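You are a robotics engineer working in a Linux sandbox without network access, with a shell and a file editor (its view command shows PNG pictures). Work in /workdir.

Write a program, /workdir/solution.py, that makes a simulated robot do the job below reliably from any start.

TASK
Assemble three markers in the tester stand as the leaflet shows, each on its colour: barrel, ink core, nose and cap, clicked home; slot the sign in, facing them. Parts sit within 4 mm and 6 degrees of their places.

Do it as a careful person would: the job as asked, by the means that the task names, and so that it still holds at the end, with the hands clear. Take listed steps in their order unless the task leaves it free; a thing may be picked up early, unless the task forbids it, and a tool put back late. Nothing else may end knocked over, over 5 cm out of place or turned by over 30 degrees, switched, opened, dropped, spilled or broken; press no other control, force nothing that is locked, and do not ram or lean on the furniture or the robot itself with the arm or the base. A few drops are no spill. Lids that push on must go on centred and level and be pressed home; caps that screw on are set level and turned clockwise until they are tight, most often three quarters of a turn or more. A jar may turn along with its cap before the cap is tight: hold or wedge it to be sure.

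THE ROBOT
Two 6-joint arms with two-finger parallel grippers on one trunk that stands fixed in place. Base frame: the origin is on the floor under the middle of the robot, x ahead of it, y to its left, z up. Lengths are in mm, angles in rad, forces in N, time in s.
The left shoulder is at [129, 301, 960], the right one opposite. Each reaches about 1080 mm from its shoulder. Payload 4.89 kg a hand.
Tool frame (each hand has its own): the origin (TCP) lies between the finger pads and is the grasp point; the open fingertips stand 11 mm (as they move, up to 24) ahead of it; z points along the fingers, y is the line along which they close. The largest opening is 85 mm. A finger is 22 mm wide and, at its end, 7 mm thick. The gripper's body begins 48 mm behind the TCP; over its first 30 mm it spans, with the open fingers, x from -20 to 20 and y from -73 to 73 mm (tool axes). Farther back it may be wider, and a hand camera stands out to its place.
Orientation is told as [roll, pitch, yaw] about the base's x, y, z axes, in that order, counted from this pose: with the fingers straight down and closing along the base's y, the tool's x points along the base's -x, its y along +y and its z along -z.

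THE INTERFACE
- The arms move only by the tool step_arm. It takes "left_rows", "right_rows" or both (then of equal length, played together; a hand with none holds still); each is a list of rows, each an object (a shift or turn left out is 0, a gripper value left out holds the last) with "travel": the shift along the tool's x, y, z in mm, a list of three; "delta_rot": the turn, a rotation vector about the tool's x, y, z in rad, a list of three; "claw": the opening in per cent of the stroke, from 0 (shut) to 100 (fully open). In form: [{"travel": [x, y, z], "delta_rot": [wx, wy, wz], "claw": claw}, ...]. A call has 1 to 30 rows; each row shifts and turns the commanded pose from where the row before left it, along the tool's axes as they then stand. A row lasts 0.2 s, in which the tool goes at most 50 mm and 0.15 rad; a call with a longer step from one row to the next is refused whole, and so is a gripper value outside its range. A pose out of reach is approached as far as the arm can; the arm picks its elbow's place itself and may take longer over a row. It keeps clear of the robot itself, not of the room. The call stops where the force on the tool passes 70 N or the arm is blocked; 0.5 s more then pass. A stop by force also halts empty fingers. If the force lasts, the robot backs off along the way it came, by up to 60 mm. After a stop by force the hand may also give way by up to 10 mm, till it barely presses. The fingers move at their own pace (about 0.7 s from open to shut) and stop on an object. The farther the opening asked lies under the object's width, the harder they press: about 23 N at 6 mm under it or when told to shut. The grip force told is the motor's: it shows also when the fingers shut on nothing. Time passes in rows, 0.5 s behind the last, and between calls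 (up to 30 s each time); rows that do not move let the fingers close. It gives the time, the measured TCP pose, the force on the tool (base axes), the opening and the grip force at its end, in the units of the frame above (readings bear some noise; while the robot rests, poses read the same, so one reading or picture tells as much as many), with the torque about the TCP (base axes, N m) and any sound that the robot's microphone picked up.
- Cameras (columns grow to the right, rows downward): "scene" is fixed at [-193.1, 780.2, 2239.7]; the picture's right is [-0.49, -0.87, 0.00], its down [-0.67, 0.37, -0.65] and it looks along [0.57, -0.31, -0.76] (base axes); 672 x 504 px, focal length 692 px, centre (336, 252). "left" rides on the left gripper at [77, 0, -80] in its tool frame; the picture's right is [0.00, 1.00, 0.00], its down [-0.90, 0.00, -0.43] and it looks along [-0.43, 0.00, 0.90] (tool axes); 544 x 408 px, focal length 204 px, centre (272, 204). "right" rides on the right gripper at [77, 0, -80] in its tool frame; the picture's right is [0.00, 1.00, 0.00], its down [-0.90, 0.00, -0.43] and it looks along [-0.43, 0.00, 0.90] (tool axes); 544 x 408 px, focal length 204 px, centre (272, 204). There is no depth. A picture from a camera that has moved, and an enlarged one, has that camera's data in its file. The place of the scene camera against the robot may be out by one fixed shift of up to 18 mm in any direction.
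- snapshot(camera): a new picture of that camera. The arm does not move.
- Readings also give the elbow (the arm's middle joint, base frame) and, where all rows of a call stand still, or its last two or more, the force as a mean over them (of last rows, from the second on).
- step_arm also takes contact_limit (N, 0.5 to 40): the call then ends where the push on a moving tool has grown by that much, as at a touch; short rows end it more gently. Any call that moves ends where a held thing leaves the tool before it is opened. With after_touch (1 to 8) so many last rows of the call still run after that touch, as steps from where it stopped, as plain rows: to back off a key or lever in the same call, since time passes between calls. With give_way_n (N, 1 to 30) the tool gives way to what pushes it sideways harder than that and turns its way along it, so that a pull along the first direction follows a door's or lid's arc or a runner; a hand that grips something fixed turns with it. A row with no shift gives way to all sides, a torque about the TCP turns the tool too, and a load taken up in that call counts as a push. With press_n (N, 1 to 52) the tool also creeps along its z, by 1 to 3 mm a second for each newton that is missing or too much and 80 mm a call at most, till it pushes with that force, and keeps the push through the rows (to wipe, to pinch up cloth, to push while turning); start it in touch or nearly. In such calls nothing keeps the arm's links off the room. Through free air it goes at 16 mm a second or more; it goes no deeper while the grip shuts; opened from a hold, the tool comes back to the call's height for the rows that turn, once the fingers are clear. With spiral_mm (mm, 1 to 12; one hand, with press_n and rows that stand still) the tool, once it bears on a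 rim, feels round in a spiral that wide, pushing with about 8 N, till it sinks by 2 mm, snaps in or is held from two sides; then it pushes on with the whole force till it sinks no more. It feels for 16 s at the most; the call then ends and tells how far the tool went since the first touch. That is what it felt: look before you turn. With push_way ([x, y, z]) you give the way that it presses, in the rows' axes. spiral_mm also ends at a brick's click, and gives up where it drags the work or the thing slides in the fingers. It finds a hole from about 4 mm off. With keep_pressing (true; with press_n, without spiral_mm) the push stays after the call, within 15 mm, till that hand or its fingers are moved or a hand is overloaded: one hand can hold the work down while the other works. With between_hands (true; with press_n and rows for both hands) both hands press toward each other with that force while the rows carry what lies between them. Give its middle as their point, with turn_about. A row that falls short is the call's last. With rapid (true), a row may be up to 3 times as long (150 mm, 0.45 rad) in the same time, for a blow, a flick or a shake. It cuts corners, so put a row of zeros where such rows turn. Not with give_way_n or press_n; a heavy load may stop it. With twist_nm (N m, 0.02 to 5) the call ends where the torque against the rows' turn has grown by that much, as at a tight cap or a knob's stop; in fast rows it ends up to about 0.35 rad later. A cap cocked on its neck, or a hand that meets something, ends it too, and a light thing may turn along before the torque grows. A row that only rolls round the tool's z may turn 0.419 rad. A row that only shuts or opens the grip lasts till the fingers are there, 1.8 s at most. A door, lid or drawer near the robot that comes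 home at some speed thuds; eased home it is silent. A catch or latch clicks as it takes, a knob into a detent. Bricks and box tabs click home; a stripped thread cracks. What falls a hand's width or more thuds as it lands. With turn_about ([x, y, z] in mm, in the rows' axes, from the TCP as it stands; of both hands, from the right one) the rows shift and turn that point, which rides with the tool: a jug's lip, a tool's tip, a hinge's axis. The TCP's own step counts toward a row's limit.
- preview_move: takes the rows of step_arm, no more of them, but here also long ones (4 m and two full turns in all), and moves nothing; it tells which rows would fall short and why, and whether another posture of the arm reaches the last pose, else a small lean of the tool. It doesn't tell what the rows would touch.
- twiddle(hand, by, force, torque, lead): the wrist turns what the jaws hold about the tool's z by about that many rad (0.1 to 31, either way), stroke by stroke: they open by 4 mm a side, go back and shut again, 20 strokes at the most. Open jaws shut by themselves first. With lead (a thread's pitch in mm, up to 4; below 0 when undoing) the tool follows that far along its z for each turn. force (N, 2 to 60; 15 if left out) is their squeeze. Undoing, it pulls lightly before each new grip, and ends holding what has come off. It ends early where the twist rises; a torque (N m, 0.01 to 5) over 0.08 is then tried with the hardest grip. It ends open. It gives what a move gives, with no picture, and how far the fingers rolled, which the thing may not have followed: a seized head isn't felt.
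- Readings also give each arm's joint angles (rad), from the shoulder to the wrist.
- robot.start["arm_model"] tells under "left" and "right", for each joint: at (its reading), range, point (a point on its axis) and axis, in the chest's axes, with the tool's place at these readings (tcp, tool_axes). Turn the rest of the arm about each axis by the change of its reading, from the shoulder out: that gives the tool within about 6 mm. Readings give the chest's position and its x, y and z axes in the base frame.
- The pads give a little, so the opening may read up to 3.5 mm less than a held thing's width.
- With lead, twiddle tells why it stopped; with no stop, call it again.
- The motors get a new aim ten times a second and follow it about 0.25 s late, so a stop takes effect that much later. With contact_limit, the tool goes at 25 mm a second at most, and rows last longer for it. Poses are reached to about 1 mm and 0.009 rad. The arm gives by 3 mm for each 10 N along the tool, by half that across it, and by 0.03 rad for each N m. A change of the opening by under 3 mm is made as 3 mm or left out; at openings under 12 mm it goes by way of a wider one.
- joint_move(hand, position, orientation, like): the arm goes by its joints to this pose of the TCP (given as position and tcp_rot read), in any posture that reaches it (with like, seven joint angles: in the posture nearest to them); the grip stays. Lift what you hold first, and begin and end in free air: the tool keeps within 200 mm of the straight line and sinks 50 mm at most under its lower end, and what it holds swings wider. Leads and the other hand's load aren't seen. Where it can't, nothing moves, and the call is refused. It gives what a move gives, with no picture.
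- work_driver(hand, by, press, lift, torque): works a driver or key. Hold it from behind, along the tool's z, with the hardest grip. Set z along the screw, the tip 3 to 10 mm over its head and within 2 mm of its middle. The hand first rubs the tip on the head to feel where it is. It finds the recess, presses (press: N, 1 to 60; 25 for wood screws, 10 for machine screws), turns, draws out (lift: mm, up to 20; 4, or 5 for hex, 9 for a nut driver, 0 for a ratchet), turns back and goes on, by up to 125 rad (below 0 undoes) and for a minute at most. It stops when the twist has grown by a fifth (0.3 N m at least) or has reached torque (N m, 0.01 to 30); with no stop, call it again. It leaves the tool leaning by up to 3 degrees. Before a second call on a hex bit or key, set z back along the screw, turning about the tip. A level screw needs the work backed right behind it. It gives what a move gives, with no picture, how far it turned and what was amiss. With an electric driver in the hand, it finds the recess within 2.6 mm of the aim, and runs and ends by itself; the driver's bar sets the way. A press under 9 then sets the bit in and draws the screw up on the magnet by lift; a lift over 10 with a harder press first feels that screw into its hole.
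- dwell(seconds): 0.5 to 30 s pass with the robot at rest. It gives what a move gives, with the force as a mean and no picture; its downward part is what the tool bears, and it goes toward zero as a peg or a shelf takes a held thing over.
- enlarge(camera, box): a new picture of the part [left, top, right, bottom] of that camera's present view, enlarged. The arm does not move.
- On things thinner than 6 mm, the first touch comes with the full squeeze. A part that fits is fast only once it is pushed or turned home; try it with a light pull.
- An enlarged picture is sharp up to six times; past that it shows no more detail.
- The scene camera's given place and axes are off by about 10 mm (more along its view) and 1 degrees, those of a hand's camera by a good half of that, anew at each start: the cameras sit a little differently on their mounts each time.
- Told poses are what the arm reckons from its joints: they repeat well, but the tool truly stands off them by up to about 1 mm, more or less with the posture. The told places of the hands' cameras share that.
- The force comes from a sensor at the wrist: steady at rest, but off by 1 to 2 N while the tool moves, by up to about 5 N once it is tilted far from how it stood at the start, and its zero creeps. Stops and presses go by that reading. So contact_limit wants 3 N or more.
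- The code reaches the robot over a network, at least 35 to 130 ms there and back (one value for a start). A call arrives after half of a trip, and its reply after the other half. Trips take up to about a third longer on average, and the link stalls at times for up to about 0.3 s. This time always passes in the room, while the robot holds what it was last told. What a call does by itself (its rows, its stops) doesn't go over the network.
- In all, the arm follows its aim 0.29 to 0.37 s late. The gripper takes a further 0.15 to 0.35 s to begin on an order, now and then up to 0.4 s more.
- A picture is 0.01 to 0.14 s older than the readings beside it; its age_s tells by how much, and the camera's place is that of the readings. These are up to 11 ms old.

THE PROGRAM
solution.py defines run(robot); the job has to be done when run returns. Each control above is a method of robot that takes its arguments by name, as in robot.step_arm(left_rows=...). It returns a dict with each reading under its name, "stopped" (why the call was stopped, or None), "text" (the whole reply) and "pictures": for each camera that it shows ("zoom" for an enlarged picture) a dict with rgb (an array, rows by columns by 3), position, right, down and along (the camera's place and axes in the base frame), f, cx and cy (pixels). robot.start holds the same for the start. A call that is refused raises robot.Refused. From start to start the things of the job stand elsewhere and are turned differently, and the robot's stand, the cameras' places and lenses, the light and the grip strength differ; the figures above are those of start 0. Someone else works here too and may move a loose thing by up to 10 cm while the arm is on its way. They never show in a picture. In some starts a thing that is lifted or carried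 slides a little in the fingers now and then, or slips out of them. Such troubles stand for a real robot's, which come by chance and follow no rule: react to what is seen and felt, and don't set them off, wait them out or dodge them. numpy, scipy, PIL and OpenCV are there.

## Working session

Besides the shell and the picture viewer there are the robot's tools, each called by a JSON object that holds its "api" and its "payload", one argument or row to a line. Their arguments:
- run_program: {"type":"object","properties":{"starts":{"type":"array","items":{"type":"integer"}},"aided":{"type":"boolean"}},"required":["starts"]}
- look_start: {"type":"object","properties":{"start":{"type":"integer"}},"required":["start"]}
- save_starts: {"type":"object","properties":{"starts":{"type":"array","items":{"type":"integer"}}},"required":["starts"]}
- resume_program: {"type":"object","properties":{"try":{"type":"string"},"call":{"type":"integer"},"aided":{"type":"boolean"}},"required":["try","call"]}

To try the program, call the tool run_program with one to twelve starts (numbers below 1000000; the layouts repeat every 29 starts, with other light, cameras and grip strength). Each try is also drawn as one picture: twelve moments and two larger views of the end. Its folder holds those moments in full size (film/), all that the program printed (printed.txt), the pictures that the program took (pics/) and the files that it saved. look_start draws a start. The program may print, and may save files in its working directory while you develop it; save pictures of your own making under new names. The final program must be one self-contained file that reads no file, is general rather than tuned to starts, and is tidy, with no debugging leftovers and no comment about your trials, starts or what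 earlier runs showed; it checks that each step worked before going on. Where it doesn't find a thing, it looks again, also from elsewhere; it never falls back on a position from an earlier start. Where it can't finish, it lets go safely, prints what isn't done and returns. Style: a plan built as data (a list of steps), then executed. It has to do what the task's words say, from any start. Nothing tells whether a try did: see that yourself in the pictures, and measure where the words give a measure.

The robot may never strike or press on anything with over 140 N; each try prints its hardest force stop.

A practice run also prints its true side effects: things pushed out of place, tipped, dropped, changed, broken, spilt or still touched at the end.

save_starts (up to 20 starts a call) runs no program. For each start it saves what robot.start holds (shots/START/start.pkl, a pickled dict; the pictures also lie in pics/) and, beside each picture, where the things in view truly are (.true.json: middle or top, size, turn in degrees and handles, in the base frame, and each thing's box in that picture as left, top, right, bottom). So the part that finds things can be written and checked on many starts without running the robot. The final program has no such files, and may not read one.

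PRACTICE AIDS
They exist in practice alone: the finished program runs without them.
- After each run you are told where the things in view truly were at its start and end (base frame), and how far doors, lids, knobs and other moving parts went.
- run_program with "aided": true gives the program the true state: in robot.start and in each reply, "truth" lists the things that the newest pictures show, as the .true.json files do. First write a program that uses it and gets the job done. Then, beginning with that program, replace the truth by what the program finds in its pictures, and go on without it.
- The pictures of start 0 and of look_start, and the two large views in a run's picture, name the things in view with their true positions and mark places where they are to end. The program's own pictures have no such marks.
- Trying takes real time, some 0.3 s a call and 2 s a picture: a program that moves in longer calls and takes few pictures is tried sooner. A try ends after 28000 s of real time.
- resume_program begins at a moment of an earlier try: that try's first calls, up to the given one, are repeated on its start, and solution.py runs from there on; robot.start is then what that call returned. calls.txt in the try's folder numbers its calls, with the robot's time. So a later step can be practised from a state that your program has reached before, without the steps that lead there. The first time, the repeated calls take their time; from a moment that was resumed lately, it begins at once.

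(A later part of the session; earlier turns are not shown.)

```bash
cd /workdir && cat src/c_hand.py src/z_debug.py
```

```text
# ------------------------------------------------------------------ the hand

STROKE, TIP_AHEAD, FINGER_HALF_WIDTH = 85, 24, 11
WRIST_BEHIND, WRIST_LINK, WRIST_ASIDE = 242, 100, 134
EASY_STRETCH, FULL_STRETCH = 803, 815


class Trouble(Exception):
    """Something did not go as it should."""


class Lost(Trouble):
    """The thing that was held is no longer in the fingers."""


def tip_drop(frame):
    """How far the lowest corner of the nearly shut fingers lies under the tool point."""
    return TIP_AHEAD * abs(frame[2, 2]) + FINGER_HALF_WIDTH * abs(frame[2, 0])


def hand_points(opening):
    """Points of the fingertips, and of the hand behind them, in the tool's axes."""
    half = opening / 2
    tips = [grid((-FINGER_HALF_WIDTH, FINGER_HALF_WIDTH), (side * half, side * (half + 7)), (0, TIP_AHEAD))
            for side in (-1, 1)]
    rest = [grid((-x, x), (-y, y), z) for x, y, z in (
        (9, half + 14, (-12, 10)), (12, half + 24, (-48, -14)), (20, half + 35, (-78, -48)),
        (39, 45, (-180, -78)), (55, 55, (-300, -180)))]
    camera = grid((40, 100), (-25, 25), (-110, -62))
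    return np.vstack(tips), np.vstack(rest + [camera])


class Hand:
    """One arm with its gripper and camera. Every move starts from the measured pose."""

    def __init__(self, robot, side):
        self.robot, self.side = robot, side
        start = robot.start
        self.snaps = 0
        self.read(start)
        self.shoulder = (np.array(start['chest position'])
                         + np.array(start['arm_model'][side]['point'][0]) @ np.array(start['chest axes']))
        picture = start['pictures'][side]
        self.lens = picture['f'], np.array([picture['cx'], picture['cy']]), picture['rgb'].shape[1::-1]
        self.told_mount = self.pose.inverse() @ self.camera_of(picture)
        self.mount = self.told_mount
        self.cast = colour_cast(picture['rgb'])

    @staticmethod
    def camera_of(picture):
        return Pose(np.array(picture['position'], float),
                    frame_of(np.array(picture['along'], float), np.array(picture['down'], float)))

    def read(self, reply):
        angles = reply[self.side + '_tcp_rot']
        self.pose = Pose(np.array(reply[self.side + '_position'], float),
                         Rotation.from_euler('xyz', angles).as_matrix() @ FINGERS_DOWN)
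        self.opening = reply[self.side + '_grip_width']
        self.snaps += any(line.startswith('heard') and ('snap' in line or 'click' in line)
                          for line in reply['text'].splitlines())

    def play(self, rows, **options):
        """Run the rows; returns whether they ran to their end."""
        for first in range(0, len(rows), 30):
            reply = self.robot.step_arm(**{self.side + '_rows': rows[first:first + 30]}, **options)
            self.read(reply)
            if 'left the tool' in str(reply['stopped']):
                raise Lost('what was held has left the fingers')
            if reply['stopped']:
                return False
        return True

    def stretch(self, pose):
        """How far the wrist lies from the shoulder at this pose of the tool."""
        wrist = pose.at(-WRIST_BEHIND * UP) - self.shoulder
        heading = (np.arctan2(wrist[1], wrist[0])
                   + np.arcsin(min(WRIST_ASIDE / np.hypot(*wrist[:2]), 1)))
        aside = turned(heading * UP) @ Y
        link = unit(np.cross(pose.frame[:, 2], aside))
        return np.linalg.norm(wrist + WRIST_ASIDE * aside - WRIST_LINK * link)

    def reachable(self, pose):
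        """The pose, drawn towards the shoulder as far as the arm needs."""
        while self.stretch(pose) > EASY_STRETCH:
            pose = pose.shifted(10 * unit(self.shoulder - pose.origin) * [1, 1, 0])
        return pose

    def rows_along(self, way, step, about=offset()):
        """Rows through the tool's poses; the pose `about`, which rides with it, goes straight."""
        rows, last = [], self.pose
        for pose in way:
            start, end = last @ about, pose @ about
            turn = turn_between(start.frame, end.frame)
            count = int(1 + max(np.linalg.norm(pose.origin - last.origin) / step,
                                np.linalg.norm(turn) / 0.13))
            for share in np.linspace(0, 1, count + 1)[1:]:
                here = Pose(start.origin + share * (end.origin - start.origin),
                            start.frame @ turned(share * turn)) @ about.inverse()
                rows.append({'travel': last.local(here.origin).tolist(),
                             'delta_rot': turn_between(last.frame, here.frame).tolist()})
                last = here
        return rows

    def move(self, *way, step=40, opening=None):
        """Go through free air from pose to pose and come to rest."""
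        if max(map(self.stretch, way)) > FULL_STRETCH:
            raise Trouble('a place that the hand has to go to is out of reach')
        for stage in (way, way[-1:], way[-1:]):
            rows = self.rows_along(stage, step) + [{'travel': [0, 0, 0]}] * 2
            if opening is not None:
                rows[0]['claw'] = 100 * opening / STROKE
            if not self.play(rows):
                raise Trouble('a move was stopped on its way')
            if np.linalg.norm(self.pose.origin - way[-1].origin) < 3.5:
                return
        raise Trouble('the arm does not get to where it is sent')

    def rise(self, height, step=25):
        """Go up to a height, if the hand is under it, as straight as the reach allows."""
        if self.pose.origin[2] < height - 2:
            above = self.pose.shifted((height - self.pose.origin[2]) * UP)
            self.move(above if self.stretch(above) < FULL_STRETCH else self.reachable(above), step=step)

    def settle(self, pose, about=offset(), tolerance=0.55):
        """Move, then trim the place until the pose `about`, riding with the tool, is exact."""
        self.move(pose, step=15)
        for _ in range(4):
            error = pose.at(about.origin) - self.pose.at(about.origin)
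            twist = turn_between(self.pose.frame, pose.frame)
            twist *= np.abs(twist) > 0.006
            if np.hypot(*error[:2]) < tolerance and abs(error[2]) < 0.8 and not twist.any():
                return
            travel = self.pose.frame.T @ error - np.cross(twist, about.origin)
            self.play([{'travel': (0.7 * travel).tolist(), 'delta_rot': (0.7 * twist).tolist()}]
                      + [{'travel': [0, 0, 0]}] * 2)

    def feel(self, pose, limit=4, step=3, about=offset()):
        """Go slowly and stop at a touch; returns whether the way was free."""
        return self.play(self.rows_along([pose], step, about), contact_limit=limit)

    def press(self, force, rows=10):
        """Push straight down."""
        self.play([{'travel': [0, 0, 0]}] * rows, press_n=force,
                  push_way=(self.pose.frame.T @ -UP).tolist())

    def grip(self, opening):
        self.play([{'claw': 100 * opening / STROKE}])

    def look(self, points, margin):
        """A picture, enlarged to show one or more points with a margin round them."""
        focal, centre, size = self.lens
        local = (self.pose @ self.mount).local(np.atleast_2d(points))
        scale = focal / np.maximum(local[:, 2:], 30)
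        low, high = ((local[:, :2] - margin) * scale).min(0), ((local[:, :2] + margin) * scale).max(0)
        box = np.array(size) * np.clip(((high - low) / size).max(), 1 / 6, 1)
        corner = np.clip(centre + (low + high - box) / 2, 0, size - box)
        picture = self.robot.enlarge(camera=self.side,
                                     box=[int(v) for v in (*corner, *(corner + box))])['pictures']['zoom']
        self.pose = Pose(self.pose.origin, self.camera_of(picture).frame @ self.told_mount.frame.T)
        rgb = cv2.GaussianBlur(picture['rgb'].astype(np.float32), (0, 0), 0.8) / self.cast
        return View(rgb, self.pose @ self.mount, picture['f'],
                    np.array([picture['cx'], picture['cy']]) - 0.5)

    def aimed(self, point, frame, distance, rise=0.0):
        """The tool pose that puts a point this far before the camera, `rise` over its axis."""
        ray = self.mount.at(distance * unit(np.array([0, -rise, 1])))
        return Pose(point - frame @ ray, frame)




# ================= debug wrapper (development only) =================
import functools, pickle, sys, time
np.set_printoptions(precision=2, suppress=True, linewidth=200)
_LOG=open('log.txt','w',buffering=1); _VIEWS=[]; _T=[0]; _N=[0]; _TRUTH={}
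def _log(*a): print('%6.1f #%d'%(_T[0],_N[0]),*a,file=_LOG)
_read=Hand.read
def _r(self,reply):
    _read(self,reply); _T[0]=reply['time_s']; self.F=np.array(reply[self.side+'_wrist_force']); self.gf=reply[self.side+'_grip_force']
    ex=[l[:220] for l in reply['text'].split('\n') if not l.startswith(('time_s','left_','right_','chest','left joints','right joints')) and 'changed by as much' not in l and l.strip()]
    if ex and reply['time_s']>0: _log('   TEXT',ex)
Hand.read=_r
_refine=refine
def refine(views,colour,shape,start,*a,**k):
    pose,share=_refine(views,colour,shape,start,*a,**k); who=sys._getframe(1).f_code.co_name
    if who not in('search','solve_mount','search_loose','match_loose'):
        _log('    refine',who,colour,'d',start.local(pose.origin),'deg',np.degrees(turn_between(start.frame,pose.frame)),'share %.2f'%share,'at',pose.origin)
        for v in views:
            if hasattr(v,'marks'): v.marks.append((who,v.project(border(v,shape,pose)[0])))
    return pose,share
_look=Hand.look
def _l(self,*a,**k):
    v=_look(self,*a,**k); v.marks=[]; v.who=sys._getframe(1).f_code.co_name; v.n=len(_VIEWS); _VIEWS.append((v.who,_N[0],np.clip(v.rgb,0,255).astype('uint8'),tuple(v.camera),v.focal,v.centre,v.marks,tuple(self.pose))); _log('   look',v.n,v.who); return v
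Hand.look=_l
def _wrap(cls,name,after):
    f=getattr(cls,name)
    @functools.wraps(f)
    def g(self,*a,**k):
        r=f(self,*a,**k); _log('  ',name,after(self,r,*a,**k)); return r
    setattr(cls,name,g)
_wrap(Hand,'feel',lambda s,r,p,*a,**k:'%s err %s F %s w %.1f'%(r,s.pose.origin-p.origin,s.F,s.opening))
_wrap(Hand,'press',lambda s,r,f,*a,**k:'%s z %.1f F %s snaps %d'%(f,s.pose.origin[2],s.F,s.snaps))
_wrap(Hand,'grip',lambda s,r,o:'%s w %.1f f %.1f'%(o,s.opening,s.gf))
_wrap(Hand,'settle',lambda s,r,p,about=offset(),**k:'err %s deg %s stretch %.0f'%(s.pose.at(about.origin)-p.at(about.origin),np.degrees(turn_between(p.frame,s.pose.frame)),s.stretch(p)))
_wrap(Job,'lower_in',lambda s,r,part,e:'%s %s foot %.1f'%(part.name,r,s.foot_height()))
_wrap(Job,'lower_sign',lambda s,r,e:'%s foot %.1f'%(r,s.foot_height()))
_wrap(Job,'loose_grips',lambda s,r,part,c,p:'%s n %d axis %s at %s '%(part.name,len(r),p.frame[:,2],p.at(part.length/2*UP))+(('direct %s toolz %s'%(r[0].direct,r[0].tool.frame[:,2])) if r else ''))
_wrap(Job,'match_obscured',lambda s,r,*a:['%.2f'%m for m,p in r])
_wrap(Job,'regrip_sign',lambda s,r:'done')
_wrap(Job,'shove',lambda s,r,*a:'done')
_wrap(Job,'close_on',lambda s,r,*a:r)
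_wrap(Job,'excess',lambda s,r,part,c:'%s %s %s'%(c,part.name,r))
_wrap(Job,'take',lambda s,r,part,c,p:'%s %s %s'%(c,part.name,r))
_wrap(Job,'spot_part',lambda s,r,v,part,c:'%s %s view %d %s'%(c,part.name,v.n,[p.origin.round().tolist() for p in r]))
_wrap(Job,'spot_stand',lambda s,r,v,h:'%s %s'%(r,s.stand.origin if r else h))
_solve=solve_mount
def solve_mount(*a):
    r=_solve(*a); _log('mount',r[0].origin,np.degrees(turn_between(np.eye(3),r[0].frame)),'stand',r[1].origin,np.degrees(turn_between(np.eye(3),r[1].frame)),'scatter %.2f'%r[2]); return r
_sl=search_loose
def search_loose(views,colour,shape,cells):
    near=sys._getframe(1).f_locals['point']; t=time.time(); r=best_first(_sl(views,colour,shape,cells)); _log('    search_loose near',near.round(),'%.1fs'%(time.time()-t),[('%.2f'%m,p.frame[:,2].round(2).tolist()) for m,p in r[:4]])
    for v in views:
        if r: v.marks.append(('l',v.project(border(v,shape,r[0][1])[0])))
        v.marks.append(('truth',np.zeros((0,2)))); _EXTRA[v.n]=(colour,[p.name for p in PARTS if p.shape is shape][0],near,dict(_TRUTH))
    return r
_EXTRA={}
class _Robot:
    def __init__(s,r): s._r=r; s.start=r.start; s.Refused=r.Refused
    def __getattr__(s,n):
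        f=getattr(s._r,n)
        def g(**k):
            _N[0]+=1; r=f(**k)
            for t in r.get('truth',[]):
                o=_TRUTH.get(t['name'])
                if o and np.abs(np.array(o['centre'])-t['centre']).max()>1.5: _log('      TRUTH',t['name'],t['centre'],t['tilt'],t['yaw'])
                _TRUTH[t['name']]=t
            return r
        return g
_run=run
def run(robot):
    try: _run(_Robot(robot))
    finally: pickle.dump(_VIEWS,open('views.pkl','wb')); pickle.dump(_EXTRA,open('extra.pkl','wb'))
```

```bash
cd /workdir && sed -n 1,400p src/d_job.py
```

```text
# ------------------------------------------------------------------ the job

# Heights of the tool point over the stand's top: clear of the sign, and for looking round.
CRUISE, LOOKOUT = 185, 250
# Parts are carried along a lane before the stand, their feet just clear of the racks and pegs.
LANE, LOW = -65, -9
# Where to look for the stand, from the left shoulder, and for other things, from the stand.
STAND_LOOKOUTS = [(600, -120, 100), (720, -120, 100), (600, -400, 100), (600, 160, 100), (400, -120, 100)]
KIT_LOOKOUTS = [(-90, 240), (-90, -240), (-90, 0), (-230, 150), (-230, -150), (40, 200), (40, -200),
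                (-90, 450), (-90, -450), (-330, 0)]
# Views of the rings for the camera's mount: turn of the tool, distance, shift along the row.
MOUNT_VIEWS = [((0, 0, 0), 280, 110), ((0, 0, 0), 280, -110), ((0, 0, 0), 190, 0),
               ((0, 0, 1.4), 200, 0), ((0, 0, -1.4), 200, 0), ((0, -0.4, 0), 190, 0),
               ((0.25, 0, 0), 190, 0)]
# Where to try in turn when a part does not go in at the place that was measured.
NUDGES = [(0, 0), (0, 0), (0.9, 0), (-0.9, 0), (0, 0.9), (0, -0.9), (1.8, 0), (-1.8, 0),
          (1.2, 1.2), (-1.2, -1.2), (1.2, -1.2), (-1.2, 1.2)]
SIGN_NUDGES = [(0, 0), (0, 1), (0, 0), (0.6, 1), (-0.6, 1), (0, 2), (1.2, 1), (-1.2, 1), (0, 0)]
# How far the sign is drawn up out of its holder, and the tool's slants to choose from.
SIGN_LIFT, SIGN_SLANTS = 34, np.arange(0.1, 0.45, 0.05)
# For loose parts: the free middle of the board, from the stand; the height from which the
# fingers feel their way down; and the angles to try between the tool and the part's axis.
CLEARING, APPROACH = -115, 50
LEANS = (0, 0.2, 0.4, 0.6, 0.8, 0.95, 1.2, np.pi / 2, 1.95, 2.35)

# A direct grip is one in which the part can be seated without being laid down again.
Grip = namedtuple('Grip', 'part tool opening direct')


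class Job:
    def __init__(self, robot):
        self.hand, self.spare_hand = Hand(robot, 'left'), Hand(robot, 'right')
        self.stand = None                       # the stand's pose
        self.places = {}                        # each ring's place along the stand
        self.fitted = {colour: [] for colour in COLOURS}
        self.overviews = []
        self.hold = None                        # the held thing's pose in the tool's axes
        self.taken_at = None                    # the tool's pose when it was taken
        self.emptied = []                       # the poses in which stored parts stood

    # -------------------------------------------------------------- looking round

    def level(self, height):
        return self.stand.origin[2] + height

    def at_level(self, pose, height):
        return pose.shifted((self.level(height) - pose.origin[2]) * UP)

    def place(self, colour):
        return self.stand @ offset(y=self.places[colour])

    def at_stand(self, point):
        """Whether a point lies on the stand or right behind it."""
        x, y, _ = self.stand.local(point)
        return x > -STAND_FRONT and abs(y) < STAND_HALF_LENGTH + 25

    def travel(self, pose, opening=None):
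        """Go to a pose by way of a height that clears the kit."""
        self.hand.rise(min(self.level(CRUISE), pose.origin[2]))
        self.hand.move(pose, opening=opening)

    def overview(self, point):
        """A wide, slanting picture of a point's surroundings, which is also kept."""
        frame = self.stand.frame @ turned(-0.35 * Y) @ FINGERS_DOWN
        self.travel(self.hand.reachable(self.hand.aimed(point, frame, 380, rise=0.2)),
                    None if self.hold else STROKE)
        self.overviews = [self.hand.look(point, 150)] + self.overviews[:3]
        return self.overviews[0]

    def look_round(self, near=None, count=None):
        """Wide pictures of the table, one by one; from a point outwards if one is given."""
        points = [self.stand.at((x, y, -30)) for x, y in KIT_LOOKOUTS]
        if near is not None:
            points = [near] + sorted(points, key=lambda point: np.linalg.norm(point - near))
        return map(self.overview, points[:count])

    def spot_stand(self, view, height):
        """Take the stand's pose from a view, if three places stand in a row in it."""
        options = [[pose.origin for score, pose
                    in search(view, colour, station(self.fitted[colour]), height, [np.eye(3)])[:4]
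                    if score > 0.45] for colour in COLOURS]
        for rings in map(np.array, product(*options)):
            middle = rings.mean(0)
            frame = frame_of(UP, np.linalg.svd(rings - middle)[2][0])
            if frame[:, 0] @ (middle - self.hand.shoulder) < 0:
                frame = frame @ turned(np.pi * UP)
            across, along, _ = ((rings - middle) @ frame).T
            if np.abs(across).max() < 4 and np.abs(np.sort(along) / RING_PITCH - [-1, 0, 1]).max() < 0.12:
                if self.stand is None:
                    eye = view.camera.origin
                    middle = eye + (middle - eye) * 2 * RING_PITCH / np.ptp(along)
                self.stand = Pose(middle, frame)
                self.places = dict(zip(COLOURS, np.round(along / RING_PITCH) * RING_PITCH))
                return True
        return False

    def find_stand_again(self):
        for view in self.look_round(self.stand.origin):
            if self.spot_stand(view, self.level(0)):
                return
        raise Trouble('the stand is not to be seen')

    def measure_place(self, colour):
        """The pose of what stands in a place, with the stand's pose brought up to date."""
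        shape, guess = station(self.fitted[colour]), self.place(colour)
        top = max(corners[:, 2].max() for corners, _ in shape)
        view = self.hand.look(guess.at([0 * UP, top * UP]), 26)
        for shift in product((0, -4, 4), repeat=2):
            ring, share = refine([view], colour, shape, guess @ offset(*shift), (4, 4, 0), spans=(3, 2, 1),
                                 using=lambda p: np.hypot(p[:, 0], p[:, 1]) > RING_OUTER - 1)
            if share > 0.7:
                break
        else:
            return None
        self.stand = self.stand.shifted(ring.origin - guess.origin)
        if not self.fitted[colour]:
            return ring
        return refine([view], colour, shape, ring, (0.6, 0.6, 0.3), (0.01, 0.01, 0),
                      using=lambda p: p[:, 2] > 35, spans=(2.5, 1))[0]

    # -------------------------------------------------------------- getting ready

    def park(self):
        """Take the right hand out of the way."""
        spare = self.spare_hand
        spare.move(Pose(spare.shoulder + [390, -30, 140], FINGERS_DOWN))

    def find_stand(self):
        hand = self.hand
        for spot in STAND_LOOKOUTS:
            hand.rise(hand.shoulder[2] + spot[2])
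            hand.move(Pose(hand.shoulder + spot, FINGERS_DOWN), opening=STROKE)
            ahead = hand.pose.origin + [120, 0, -260]
            view = hand.look(ahead, 200)
            if any(self.spot_stand(view, view.camera.origin[2] - depth)
                   for depth in (340, 290, 400, 250, 470)):
                return
        raise Trouble('the stand is not to be seen')

    def calibrate(self):
        """Find how the camera sits on the hand, and the stand's exact pose with it."""
        hand = self.hand
        for _ in range(3):
            views = []
            for turn, distance, shift in MOUNT_VIEWS:
                frame = self.stand.frame @ turned(turn) @ FINGERS_DOWN
                hand.move(hand.reachable(hand.aimed(self.stand.at(shift * Y), frame, distance)))
                views.append(hand.look(self.stand.origin, 85))
            error, stand, scatter = solve_mount(views, self.stand, self.places)
            if scatter < 0.6:
                hand.mount, self.stand = hand.mount @ error, stand
                return
            self.find_stand_again()
        raise Trouble('the views of the rings do not agree')

    # -------------------------------------------------------------- markers

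    def spot_part(self, view, part, colour):
        """The places at which a view seems to show this part standing, the likeliest first."""
        matches = {kind.name: search(view, colour, cut(kind.shape, kind.hidden),
                                     self.level(kind.stored), [self.stand.frame])
                   for kind in PARTS if abs(kind.length - part.length) < 15}
        return [pose for score, pose in matches[part.name]
                if score > 0.65 and not self.at_stand(pose.origin) and not any(
                    rival > score and np.linalg.norm(other.origin - pose.origin) < 35
                    for found in matches.values() for rival, other in found)]

    def hover_height(self, part):
        """The height of a part's foot over its place at which the camera sees both."""
        return max(part.entry + 35, 55)

    def pace(self, part):
        """The step per row at which a part is carried: the more slender, the slower."""
        return 0.8 * part.width

    def reaches_place(self, part, colour, grip):
        """Whether a part held with the tool at this pose in its axes gets over its place."""
        hover = self.place(colour) @ offset(x=8, z=self.hover_height(part))
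        return self.hand.stretch(hover @ grip) < EASY_STRETCH

    def grip_for(self, part, pose, colour):
        """The tool's pose in a stored part's axes, leaning as little as the reach allows."""
        for lean in np.arange(0, 0.75, 0.05):
            frame = turned(-lean * Y) @ FINGERS_DOWN
            grip = Pose(np.array([-15 * np.sin(lean), 0, part.tips + tip_drop(frame)]), frame)
            if (self.reaches_place(part, colour, grip)
                    and self.hand.stretch(self.at_level(pose @ grip, CRUISE)) < EASY_STRETCH):
                return grip
        return None

    def close_on(self, part, pose, tool):
        """Go down round a part and grip it; returns whether it is held."""
        hand, opening = self.hand, self.hand.opening
        if not hand.feel(tool, limit=6, step=5):
            return False
        hand.settle(tool, tolerance=0.7)
        hand.grip(0)
        if abs(hand.opening - part.width) > 3.5:
            hand.grip(opening)
            return False
        self.hold, self.taken_at = tool.inverse() @ pose, tool
        return True

    def take(self, part, colour, pose):
        """Take a stored part after two closer looks; returns whether it is held."""
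        hand = self.hand
        grip = self.grip_for(part, pose, colour)
        if grip is None:
            return False
        hand.rise(self.level(CRUISE))
        for height, margin in ((CRUISE, 50), (part.stored + part.length + TIP_AHEAD + 16, 38)):
            hand.move(self.at_level(pose @ grip, height), opening=part.width + 20)
            view, before = hand.look(pose.at(0.6 * part.length * UP), margin), pose
            pose, share = refine([view], colour, cut(part.shape, part.hidden), pose, (4, 4, 0.3),
                                 (0.003, 0.003, 0), part.length * UP,
                                 using=lambda p: p[:, 2] > 1.2 * part.hidden - 1)
            if share < 0.65:
                return False
        return np.linalg.norm(pose.origin - before.origin) < 1.5 and self.close_on(part, pose, pose @ grip)

    def come_before(self, part, colour, *feet):
        """Take the held part, by way of these places of its foot, up to the front of its place."""
        feet += ((LANE, self.places[colour], self.hover_height(part)),)
        self.hand.move(*(self.stand @ offset(*foot) @ self.hold.inverse() for foot in feet),
                       step=self.pace(part))

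    def carry(self, part, colour):
        """Lift a part off its rack or peg and take it low over the board to the stand."""
        side = np.sign(self.stand.local(self.hand.pose.origin)[1])
        self.hand.move(self.hand.pose.shifted((LOW - self.foot_height()) * UP), step=10)
        self.come_before(part, colour, (LANE, side * (STAND_HALF_LENGTH + 25), LOW),
                         (LANE, self.places[colour], LOW))

    def fetch_stored(self, part, colour):
        """Bring a part from its rack or peg, seen in the wide pictures at hand or in new ones."""
        for view in chain(self.overviews, self.look_round(count=3)):
            for pose in self.spot_part(view, part, colour):
                if self.take(part, colour, pose):
                    self.emptied.append(self.taken_at @ self.hold)
                    self.carry(part, colour)
                    return True
        return False

    # -------------------------------------------------------------- loose parts

    def match_obscured(self, views, part, colour):
        """The (match, pose) pairs of a part in the spots where its outline does not show whole.

        It may stand before the dot of its colour, stick askew in its place or be back in its rack.
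        """
        before_dot = self.place(colour) @ offset(-STAND_FRONT - part.width / 2 - 2, 0, BOARD)
        matches = [match_loose(views, colour, part.shape, before_dot, lambda p: p[:, 0] < 0, standing=True)]
        if part.hidden:
            shape = cut(part.shape, part.hidden)
            askew = [self.place(colour) @ offset(z=part.entry - 6, turn=tilt * turned(heading * UP) @ X)
                     for tilt in (0.15, 0.33) for heading in np.arange(12) * np.pi / 6]
            askew.sort(key=lambda guess: -sum(cover(view, colour, shape, guess) for view in views))
            matches += [match_loose(views, colour, shape, guess, lambda p: p[:, 2] > part.hidden + 3)
                        for guess in askew[:3] + self.emptied[-1:]]
        return matches

    def may_rest(self, part, colour, pose):
        """Whether a loose part can be in a pose: neither in the board nor in its own marker."""
        x, y, z = self.place(colour).local(pose.at(part.length / 2 * UP))
        ends = pose.at([0 * UP, part.length * UP])
        return self.clearance(ends, np.array(BLOCKS[:1])) > -5 and (np.hypot(x, y) > 10 or z > part.entry)

    def measure_loose(self, part, colour, point):
        """The pose of a part that lies or stands anyhow near a point, or None."""
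        hand, views = self.hand, []
        hand.rise(self.level(CRUISE))
        for side in (-1, 1):
            above = Pose(point + self.stand.frame @ [-10, 120 * side, 0], self.stand.frame @ FINGERS_DOWN)
            hand.move(hand.reachable(self.at_level(above, CRUISE + 20)), opening=STROKE)
            views.append(hand.look([point, point + (part.length + 30) * UP], 85))
        cells = point + np.moveaxis(np.mgrid[-90:90:3, -90:90:3, -21:130:3], 0, -1)
        x, y, z = np.moveaxis(self.place(colour).local(cells), -1, 0)
        cells[(np.hypot(x, y) < RING_OUTER + 2) & (z < part.entry + 12)] = np.nan
        matches = (best_first(search_loose(views, colour, part.shape, cells))
                   + best_first(self.match_obscured(views, part, colour)))
        pose = next((pose for match, pose in matches if match > 0.55 and self.may_rest(part, colour, pose)), None)
        if pose and part is CAP and abs(pose.frame[2, 2]) > 0.7:
            flipped = end_over_end(part, pose)
            if mouth_light(views, CAP.shape + CAP_MOUTH, flipped) < mouth_light(views, CAP.shape + CAP_MOUTH, pose):
                return match_loose(views, colour, part.shape, flipped)[1]
        return pose

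    def find_loose(self, part, colour, near):
        """The pose of a part that is neither stored nor in its place, sought from a point outwards."""
        tried, height = [], self.level(BOARD + 10)
        for view in self.look_round(near):
            points = [view.at_height(spot, height) for spot in view.spots(colour, height, 150)]
            points = [point for point in points
                      if all(np.linalg.norm(point - other) > 25 for other in tried)]
            for point in sorted(points, key=lambda point: np.linalg.norm(point - near))[:4]:
                tried.append(point)
                pose = self.measure_loose(part, colour, point)
                if pose:
                    return pose
        raise Trouble('it is nowhere to be seen')

    def obstacles(self):
        """Blocks round all that stands on the table now, stored and fitted parts included."""
        standing = [(0, self.places[colour], part.seat + part.length)
                    for colour in COLOURS for part in self.fitted[colour]]
        standing += [(x, part.row, part.stored + part.length) for x, part in product(STORES, PARTS)
                     if all(np.linalg.norm(self.stand.local(pose.origin)[:2] - [x, part.row]) > 35
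                            for pose in self.emptied)]
        return np.array(BLOCKS + [(x - 12, x + 12, y - 12, y + 12, top) for x, y, top in standing])

    def clearance(self, points, blocks):
        """How far the lowest of these points lies over the table and the blocks on it."""
        (x, y, z), (x0, x1, y0, y1, top) = self.stand.local(points).T, blocks.T[..., None]
        over = (x0 - 2 < x) & (x < x1 + 2) & (y0 - 2 < y) & (y < y1 + 2)
        return (z - np.where(over, top, TABLE).max(0)).min()

    def clear_grip(self, point, frame, opening, blocks, aside=0):
        """The tool's pose with a point between its pads and the hand clear of the blocks, or None."""
        tips, rest = hand_points(opening)
        tool = Pose(point - frame @ [aside, 0, 12], frame)
        tool = tool.shifted(max(1.5 - self.clearance(tool.at(tips), blocks), 0) * UP)
        aside, _, deep = tool.local(point)
        if (abs(aside) > 9.5 or deep > 22 or self.clearance(tool.at(rest), blocks) < 1
                or max(self.hand.stretch(tool.shifted(rise * UP)) for rise in (0, APPROACH)) > FULL_STRETCH):
            return None
        return tool

    def loose_grips(self, part, colour, pose):
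        """The ways to grip a loose part, the best first."""
        axis, blocks, grips = pose.frame[:, 2], self.obstacles(), []
        level = np.cross(UP, axis) if abs(axis[2]) < 0.99 else self.stand.frame[:, 1]
        in_open = abs(self.stand.local(pose.at(waist(part) * UP))[1]) < 75
        for lean, spin, flip in product(LEANS, np.arange(24) * np.pi / 12, (0, np.pi)):
            spun = Pose(pose.origin, frame_of(axis, level) @ turned(spin * UP))
            frame = spun.frame @ turned(-lean * Y) @ FINGERS_DOWN @ turned(flip * UP)
            slant, facing = np.arccos(np.clip(-frame[2, 2], -1, 1)), frame[:, 1] @ self.stand.frame[:, 1]
            if slant > 0.95 or abs(frame[2, 1]) > 0.3 or facing < -0.75:
                continue
            best = part.tips - 1.5 + 12 * abs(np.cos(lean)) + FINGER_HALF_WIDTH * np.sin(lean)
            heights = [best] + [part.length / 2, 5, part.length - 5] * (lean > 0.7)
            for height, gap, aside in product(heights, (12, 6), (0, 5, -5)):
                tool = self.clear_grip(spun.at(height * UP), frame, part.width + gap, blocks, aside)
                if tool is None:
                    continue
                direct = (height == best and not flip and lean < 1
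                          and self.reaches_place(part, colour, spun.inverse() @ tool))
                if direct or lean > 0.7:
                    cost = (slant + 0.5 * lean * direct + 3 * abs(frame[2, 1]) - 0.2 * facing - gap / 12
                            + abs(height - best) / 100 + abs(aside) / 10
                            - 2 * (direct and (in_open or slant < 0.45)))
                    grips.append((-cost, Grip(spun, tool, part.width + gap, direct)))
                    break
        return [grip for _, grip in best_first(grips)]

    def come_over(self, tool, opening):
        """Bring the hand from above to a little over a low pose."""
        hand = self.hand
        hand.move(hand.reachable(self.at_level(tool, CRUISE)), opening=opening)
        hand.move(tool.shifted(APPROACH * UP), step=25)

    def shove(self, part, pose):
        """Push a part that the fingers cannot get round by one end, out towards the open board."""
        hand, middle, blocks, shoves = self.hand, pose.at(part.length / 2 * UP), self.obstacles(), []
        outwards = unit((self.stand.at((CLEARING, 0, 0)) - middle) * [1, 1, 0])
        axis = pose.frame[:, 2] if abs(pose.frame[2, 2]) < 0.9 else self.stand.frame[:, 1]
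        for sense, lean, aside in product((1, -1), (0, 0.2, 0.4, 0.6), (0, 4, 8)):
            along = sense * unit(axis * [1, 1, 0])
            across = unit(outwards - along * (along @ outwards))
            closing = along * np.sign(along @ self.stand.frame[:, 1])
            frame = frame_of(-np.cos(lean) * UP - np.sin(lean) * across, closing)
            start = middle - (part.length / 2 + 18) * along + aside * across
            way = 60 * along + 20 * across
            tool = self.clear_grip(start, frame, 0, blocks)
            if tool and all(self.clear_grip(start + share * way, frame, 0, blocks) for share in (0.3, 0.6, 1)):
                shoves.append((way @ outwards / 100 - lean - aside / 20, tool, way))
        if not shoves:
            raise Trouble('it lies where the fingers cannot get at it')
        _, tool, way = best_first(shoves)[0]
        self.come_over(tool, 0)
        if hand.feel(tool, limit=6, step=5):
            hand.feel(tool.shifted(way), limit=6, step=4)
        hand.move(hand.pose.shifted(APPROACH * UP), step=10)

    def lies_as_seen(self, part, colour, pose):
        """Whether a look from close by still finds a part in this pose."""
        view = self.hand.look(pose.at([0 * UP, part.length * UP]), 22)
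        return refine([view], colour, part.shape, pose, (1, 1, 1), (0.02, 0.02, 0), part.length / 2 * UP,
                      spans=(2.5, 1.5, 1))[1] > 0.4

    def bring_to_clearing(self, frame):
        """Lift what is held, take it over the free middle of the board and turn the tool there."""
        hand = self.hand
        x, y, _ = self.stand.local(hand.pose.origin)
        height = 70 if x < -STAND_FRONT and abs(y) < STAND_HALF_LENGTH + 35 else CRUISE
        hand.move(hand.pose.shifted(25 * UP), step=10)
        over = self.stand.at((CLEARING, 0, height))
        hand.move(hand.reachable(self.at_level(hand.pose, height)), Pose(over, hand.pose.frame),
                  Pose(over, frame), step=25)

    def lay_down(self, part):
```

```bash
cd /workdir && sed -n 401,790p src/d_job.py
```

```text
        """Lay the held part on the board, square to the stand; returns where its foot lies."""
        hand = self.hand
        middle = self.stand @ offset(CLEARING, 0, BOARD + part.width / 2)
        poses = [middle @ offset(turn=heading * UP) @ offset(-waist(part), turn=np.pi / 2 * Y)
                 for heading in (np.pi / 2, -np.pi / 2)]
        tool = min((pose @ self.hold.inverse() for pose in poses),
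                   key=lambda tool: np.linalg.norm(turn_between(hand.pose.frame, tool.frame)))
        self.bring_to_clearing(tool.frame)
        hand.move(tool.shifted(20 * UP), step=20)
        hand.feel(tool.shifted(-3 * UP))
        foot = hand.pose.at(self.hold.origin)
        self.let_go(part.width + 12)
        hand.move(hand.pose.shifted(40 * UP), step=10)
        return foot

    def fetch_loose(self, part, colour, near):
        """Pick a part up from wherever it has come to rest, and bring it upright to the stand."""
        hand, misses = self.hand, 0
        for _ in range(10):
            pose = self.find_loose(part, colour, near)
            if part is CORE:
                pose = min(pose, end_over_end(part, pose), key=lambda p: np.linalg.norm(p.origin - near))
            near, grips = pose.origin, self.loose_grips(part, colour, pose)
            if misses >= min(len(grips), 3):
                self.shove(part, pose)
                misses = 0
                continue
            grip = grips[misses]
            self.come_over(grip.tool, grip.opening)
            if not (self.lies_as_seen(part, colour, pose) and self.close_on(part, grip.part, grip.tool)):
                hand.move(grip.tool.shifted(APPROACH * UP), step=10)
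                misses += 1
            elif grip.direct:
                self.bring_to_clearing(self.stand.frame @ self.hold.frame.T)
                self.come_before(part, colour)
                return
            else:
                near, misses = self.lay_down(part), 0
        raise Trouble('the fingers do not get hold of it')

    # -------------------------------------------------------------- seating parts

    def check_held(self, width):
        if self.hand.opening < 0.6 * width:
            raise Lost('the fingers are empty')

    def let_go(self, opening):
        self.hold = None
        self.hand.grip(opening)

    def measure_hold(self, part, colour):
        """Bring the part's pose in the fingers up to date."""
        self.check_held(part.width)
        guess, pivot = self.hand.pose @ self.hold, waist(part) * UP
        view = self.hand.look(guess.at([0 * UP, part.length * UP]), 22)

        def in_the_light(points):
            _, y, z = self.hold.at(points).T
            return (np.abs(y) < 0.4 * part.width) | (z > TIP_AHEAD - 6)

        pose, share = refine([view], colour, part.shape, guess, (3, 2, 3), (0.02, 0.02, 0), pivot,
                             in_the_light)
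        if share < 0.7:
            for drop, tilt in product((0, 10), (-0.3, -0.1, 0.1, 0.3)):
                start = guess @ offset(z=pivot[2] - drop, turn=tilt * Y) @ offset(z=-pivot[2])
                other, other_share = refine([view], colour, part.shape, start, (8, 2, 10), (0.04, 0.2, 0),
                                            pivot, in_the_light, spans=(8, 4, 2, 1))
                if other_share > share + 0.1:
                    pose, share = other, other_share
        self.hold = self.hand.pose.inverse() @ pose

    def foot_height(self):
        return self.hand.pose.at(self.hold.origin)[2] - self.level(0)

    def hover(self, part, colour):
        """Hold the part over its place and measure both; returns the point of entry."""
        for _ in range(3):
            tool = self.place(colour) @ offset(x=8, z=self.hover_height(part)) @ self.hold.inverse()
            self.hand.rise(tool.origin[2])
            self.hand.move(tool, step=self.pace(part))
            self.measure_hold(part, colour)
            target = self.measure_place(colour)
            if target:
                return Pose(target.at(part.entry * UP), self.stand.frame)
            self.find_stand_again()
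            self.come_before(part, colour)
        raise Trouble('its place in the stand is not to be made out')

    def lower_in(self, part, entry):
        """Lower the part from a point of entry; returns whether it went all the way."""
        hand = self.hand
        hand.settle(entry.shifted(2.5 * UP) @ self.hold.inverse(), self.hold)
        tips = hand.pose.origin[2] - tip_drop(hand.pose.frame) - self.level(self.foot_height())
        goal = part.seat - 1.5 if part.click else max(part.seat - 1.5, part.entry + 2.5 - tips)
        for force in (0, 8):
            if force:
                hand.press(force, rows=4)
            hand.feel(hand.pose.shifted(min(goal - self.foot_height(), -0.1) * UP))
            self.check_held(part.width)
            if self.foot_height() < goal + 5:
                return True
        return False

    def insert(self, part, colour):
        """Put the held part into its place, press it on if it clicks, and let it go."""
        snaps = self.hand.snaps
        for nudge in NUDGES:
            if self.lower_in(part, self.hover(part, colour) @ offset(*nudge)):
                break
        else:
            raise Trouble('it does not go into its place')
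        if part.click and self.hand.snaps == snaps:
            self.hand.press(part.click)
        self.let_go(part.width + 20)

    def push_home(self, part, colour, excess, force):
        """Press with the fingertips on a part that sits too high in its place."""
        hand = self.hand
        foot = self.place(colour) @ offset(z=part.seat + excess)
        above, at_ledge = (foot @ Pose((height + TIP_AHEAD) * UP, FINGERS_DOWN)
                           for height in (part.length + 15, part.ledge + 4))
        hand.move(above, opening=part.width + 10)
        hand.settle(above)
        if hand.feel(at_ledge):
            hand.grip(0)
            hand.press(force, rows=14)
            hand.grip(part.width + 20)
        hand.move(above, step=10)

    def excess(self, part, colour):
        """How far a slanting look shows the part over its seat, or None if it is not there."""
        hand = self.hand
        before = [p for p in self.fitted[colour] if p is not part]
        shape, top = station(before + [part]), part.seat + part.length
        hand.rise(self.level(max(top, part.entry + part.length - 20) + 20 + TIP_AHEAD))
        hand.move(self.place(colour) @ Pose(np.array([-40, 0, top + 20 + TIP_AHEAD]), FINGERS_DOWN),
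                  opening=STROKE)
        view = hand.look(self.place(colour).at([0 * UP, top * UP]), 28)
        below, _ = refine([view], colour, shape, self.place(colour), (3, 3, 0),
                          using=lambda p: (35 < p[:, 2]) & (p[:, 2] < 47) if before else p[:, 2] < 0.015)
        for raised in (0, 8, 16) if part.click else (0,):
            pose, share = refine([view], colour, shape, below @ offset(z=raised), (0.05, 1, 10),
                                 using=lambda p: p[:, 2] > max(part.entry + 3, top - 15), spans=(5, 2, 1))
            excess = pose.origin[2] - below.origin[2]
            if share > 0.7 and excess > -3.5:
                return excess
        return None

    def is_home(self, part, colour, snaps):
        """Whether the part is in its place, after pushing it on if it has not yet clicked."""
        for force in (part.click + 4, part.click + 12, None):
            excess = self.excess(part, colour)
            if excess is None or not part.click:
                return excess is not None and excess < 3.5
            if excess < 3.5 and self.hand.snaps > snaps:
                return True
            if force:
                self.push_home(part, colour, excess, force)
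        raise Trouble('it does not click home')

    def fit(self, part, colour):
        """Fetch one part and seat it in the place of its colour."""
        hand, near = self.hand, self.stand.at((CLEARING, 0, BOARD))
        if colour == COLOURS[0]:
            self.overviews = []
        for attempt in range(12):
            try:
                if attempt or not self.fetch_stored(part, colour):
                    self.fetch_loose(part, colour, near)
                snaps = hand.snaps
                self.insert(part, colour)
            except Lost:
                print(f'The {colour} {part.name} slipped out of the fingers.')
                snaps = hand.snaps
                self.let_go(part.width + 20)
            near = self.at_level(hand.pose, BOARD).origin
            if np.hypot(*self.place(colour).local(near)[:2]) < 40 and self.is_home(part, colour, snaps):
                self.fitted[colour].append(part)
                return
        raise Trouble('it does not stay in its place')

    def survey(self):
        """Check that the markers stand in their places, and take the stand's heading from them."""
        for _ in range(2):
            self.travel(self.stand @ Pose(np.array([-40.0, 0, CRUISE - 25]), FINGERS_DOWN), STROKE)
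            rings = [self.place(colour).origin for colour in sorted(COLOURS, key=self.places.get)
                     if self.measure_place(colour)]
            if len(rings) == len(COLOURS):
                frame = frame_of(UP, rings[-1] - rings[0])
                if np.linalg.norm(turn_between(self.stand.frame, frame)) > 0.005:
                    self.stand = Pose(self.stand.origin, frame)
                self.stand = Pose(rings[1], self.stand.frame)
                return
            self.find_stand_again()
        raise Trouble('the three markers are not to be made out')

    # -------------------------------------------------------------- the sign

    def measure_sign(self, guess):
        """The sign's pose from two views of its yellow panel, or None."""
        middle, views = guess.at((0, -SIGN_WIDTH / 2, 90)), []
        for swing in (0.45, -0.45):
            frame = guess.frame @ turned(swing * UP) @ turned(-0.55 * Y) @ FINGERS_DOWN
            self.travel(self.hand.reachable(self.hand.aimed(middle, frame, 320, rise=0.25)), STROKE)
            views.append(self.hand.look(middle, 85))
        pose, share = refine(views, 'yellow', SIGN_PANEL, guess, (10, 10, 10), (0.01, 0.1, 0.1),
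                             guess.local(middle), spans=(12, 6, 3, 1))
        return pose if share > 0.5 else None

    def find_sign(self):
        frames = [self.stand.frame @ turned(yaw * UP) for yaw in (0, -0.4, 0.4)]
        for view in self.look_round(self.stand.at((50, 200, 20))):
            matches = search(view, 'yellow', SIGN_PANEL, self.level(SIGN_STORED), frames, (0, 0.05, 0.3))
            pose = matches and matches[0][0] > 0.55 and self.measure_sign(matches[0][1])
            if pose:
                return pose
        raise Trouble('it is nowhere to be seen standing')

    def slot(self):
        """The left end of the slot."""
        return self.stand @ offset(SLOT_BEHIND, SLOT_LENGTH / 2)

    def grip_sign(self, pose):
        """Shut the fingers on the sign, which stands in this pose; the pads square it up."""
        self.hand.grip(0)
        self.check_held(SIGN_THICKNESS)
        held, in_plane = self.hand.pose.inverse() @ pose, np.array([1, 0, 1])
        self.hold = Pose(held.origin * in_plane,
                         frame_of(held.frame[:, 2] * in_plane, held.frame[:, 1] * in_plane))

    def grip_for_sign(self, pose):
        """The tool's pose at the sign's upper left corner, slanting and leaning to suit the reach."""
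        stretch, corner = self.hand.stretch, offset(0, -20, SIGN_HEIGHT - 35)
        lifted, over_slot = pose @ offset(z=SIGN_LIFT), self.slot() @ offset(turn=-0.02 * Y)
        slant = min((Pose(np.zeros(3), turned(-angle * X) @ frame_of(-UP, X)) for angle in SIGN_SLANTS),
                    key=lambda slant: max(stretch(at @ corner @ slant) for at in (lifted, over_slot)))
        grips = [corner @ offset(turn=-lean * Y) @ slant for lean in (0, 0.04, 0.08)]
        return next((grip for grip in grips if stretch(lifted @ grip) < FULL_STRETCH - 5), grips[-1])

    def fetch_sign(self):
        """Lift the sign out of its holder and bring it to the stand."""
        hand, pose = self.hand, self.find_sign()
        grip = self.grip_for_sign(pose)
        hand.move(pose @ offset(-40, -70, 80) @ grip, opening=34)
        hand.move(pose @ offset(0, -70, 75) @ grip)
        if not hand.feel(pose @ grip, limit=5, step=5):
            raise Trouble('the fingers do not get round it')
        hand.settle(pose @ grip, tolerance=0.4)
        self.grip_sign(pose)
        self.taken_at = hand.pose
        hand.move(hand.pose.shifted(SIGN_LIFT * pose.frame[:, 2]), step=8)
        clear = self.at_level(hand.pose @ self.hold @ offset(-7, -35), 22)
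        hand.move(clear @ self.hold.inverse(), self.before_slot(22), step=20)

    def before_slot(self, height):
        """The tool's pose that holds the sign just before the slot, with its foot at a height."""
        return self.slot() @ offset(-9, -3, height, turn=-0.04 * Y) @ self.hold.inverse()

    def hover_sign(self):
        """Hold the sign before the slot and measure both; returns the slot's left end.

        Also returns how far the sign's corner was from where the grip should have put it.
        """
        hand = self.hand
        hand.feel(self.before_slot(12), step=5)
        self.check_held(SIGN_THICKNESS)
        view, guess = hand.look(self.slot().at((-4, -8, 0)), 30), hand.pose @ self.hold
        slot, share = refine([view], 'black', SLOT, self.slot(), (3, 3, 0), spans=(3, 1.5, 1),
                             using=lambda p: p[:, 1] > -20)
        sign, _ = refine([view], 'white', SIGN, guess, (2, 0, 0), spans=(3, 1),
                         using=lambda p: (p[:, 1] > -0.1) & (p[:, 2] > 1) & (p[:, 2] < 30))
        sign, _ = refine([view], 'white', SIGN, sign, (0, 20, 0), spans=(12, 2),
                         using=lambda p: (p[:, 1] > -0.1) & (p[:, 2] < 0.1))
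        self.hold = hand.pose.inverse() @ sign
        return slot if share > 0.5 else self.slot(), np.linalg.norm(sign.origin - guess.origin)

    def regrip_sign(self):
        """Stand the sign on its foot before the slot, so that it levels itself, and grip it anew."""
        hand = self.hand
        hand.move(self.before_slot(max(self.foot_height(), 12)), step=5)
        hand.feel(self.before_slot(-10), step=2)
        standing = self.at_level(hand.pose @ self.hold, 0)
        hand.grip(13)
        self.grip_sign(standing)
        hand.move(self.before_slot(12), step=5)

    def lower_sign(self, slot):
        """Dip the left corner into the slot, draw it to the end, level the sign and sink it."""
        hand = self.hand

        def tool(inside, height, roll):
            return slot @ offset(0, -inside, height, turn=(-roll, -0.02, 0)) @ self.hold.inverse()

        hand.settle(tool(2.5, 2, 0.05), self.hold, tolerance=0.25)
        way = [(2.5, -4, 0.05), (0.2, -4, 0.05), (0.2, -6, 0), (0.4, -SLOT_DEPTH - 1.5, 0)]
        for inside, height, roll in way:
            hand.feel(tool(inside, height, roll), limit=4, step=2, about=self.hold)
            self.check_held(SIGN_THICKNESS)
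            if self.foot_height() > height + (4 if height < -10 else 2):
                hand.move(hand.pose.shifted((12 - self.foot_height()) * UP), step=5)
                return False
        return True

    def insert_sign(self):
        for attempt, nudge in enumerate(SIGN_NUDGES):
            slot, slid = self.hover_sign()
            if slid > 2.5 or attempt % 3 == 2:
                self.regrip_sign()
                slot, _ = self.hover_sign()
            if self.lower_sign(slot @ offset(*nudge)):
                return
        raise Trouble('it does not go into the slot')

    def slot_sign(self):
        """Bring the sign from its holder and sink it into the slot, its face towards the markers."""
        hand = self.hand
        for _ in range(4):
            try:
                self.fetch_sign()
                self.insert_sign()
            except Lost:
                print('The sign slipped out of the fingers.')
            self.let_go(25)
            hand.move(hand.reachable(hand.pose @ offset(z=-30)), step=15)
            hand.move(hand.reachable(hand.pose.shifted(45 * UP)), step=15)
            home = self.slot() @ offset(z=-SLOT_DEPTH)
            pose = self.measure_sign(home)
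            if pose and np.linalg.norm(pose.origin - home.origin) < 4:
                return
        raise Trouble('it does not stay in the slot')

    # -------------------------------------------------------------- the end

    def put_down(self):
        """Set what is still held down where it was taken, and open the fingers."""
        hand = self.hand
        if self.hold is None:
            return
        height = max(self.level(CRUISE), self.taken_at.origin[2])
        hand.move(hand.reachable(hand.pose.shifted(max(height - hand.pose.origin[2], 0) * UP)), step=15)
        hand.move(hand.reachable(self.taken_at.shifted((height - self.taken_at.origin[2]) * UP)), step=15)
        hand.feel(self.taken_at, step=5)
        self.let_go(hand.opening + 20)

    def withdraw(self):
        hand = self.hand
        if self.stand is not None:
            hand.move(hand.reachable(self.at_level(hand.pose, LOOKOUT)))
            back = Pose(self.stand.at((-250, 0, LOOKOUT)), self.stand.frame @ FINGERS_DOWN)
            hand.move(hand.reachable(back), opening=STROKE)


# ------------------------------------------------------------------ the plan

Step = namedtuple('Step', 'what action arguments', defaults=((),))

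PLAN = [
    Step('park the right hand', Job.park),
    Step('find the stand', Job.find_stand),
    Step('calibrate the camera on the rings', Job.calibrate),
    *(Step(f'fit the {colour} {part.name}', Job.fit, (part, colour))
      for part in PARTS for colour in COLOURS),
    Step('check the markers', Job.survey),
    Step('slot the sign in', Job.slot_sign),
]

# These follow the plan, however far it has got.
CLOSING = [
    Step('put down what is held', Job.put_down),
    Step('take the hand clear', Job.withdraw),
]


def succeeds(step, job, robot):
    try:
        step.action(job, *step.arguments)
    except (Trouble, robot.Refused) as trouble:
        print(f'Could not {step.what}: {trouble}.')
        return False
    return True


def run(robot):
    job = Job(robot)
    undone = list(dropwhile(lambda step: succeeds(step, job, robot), PLAN))
    for step in CLOSING:
        succeeds(step, job, robot)
    print('Not done: ' + '; '.join(step.what for step in undone) + '.' if undone else 'All steps done.')
```

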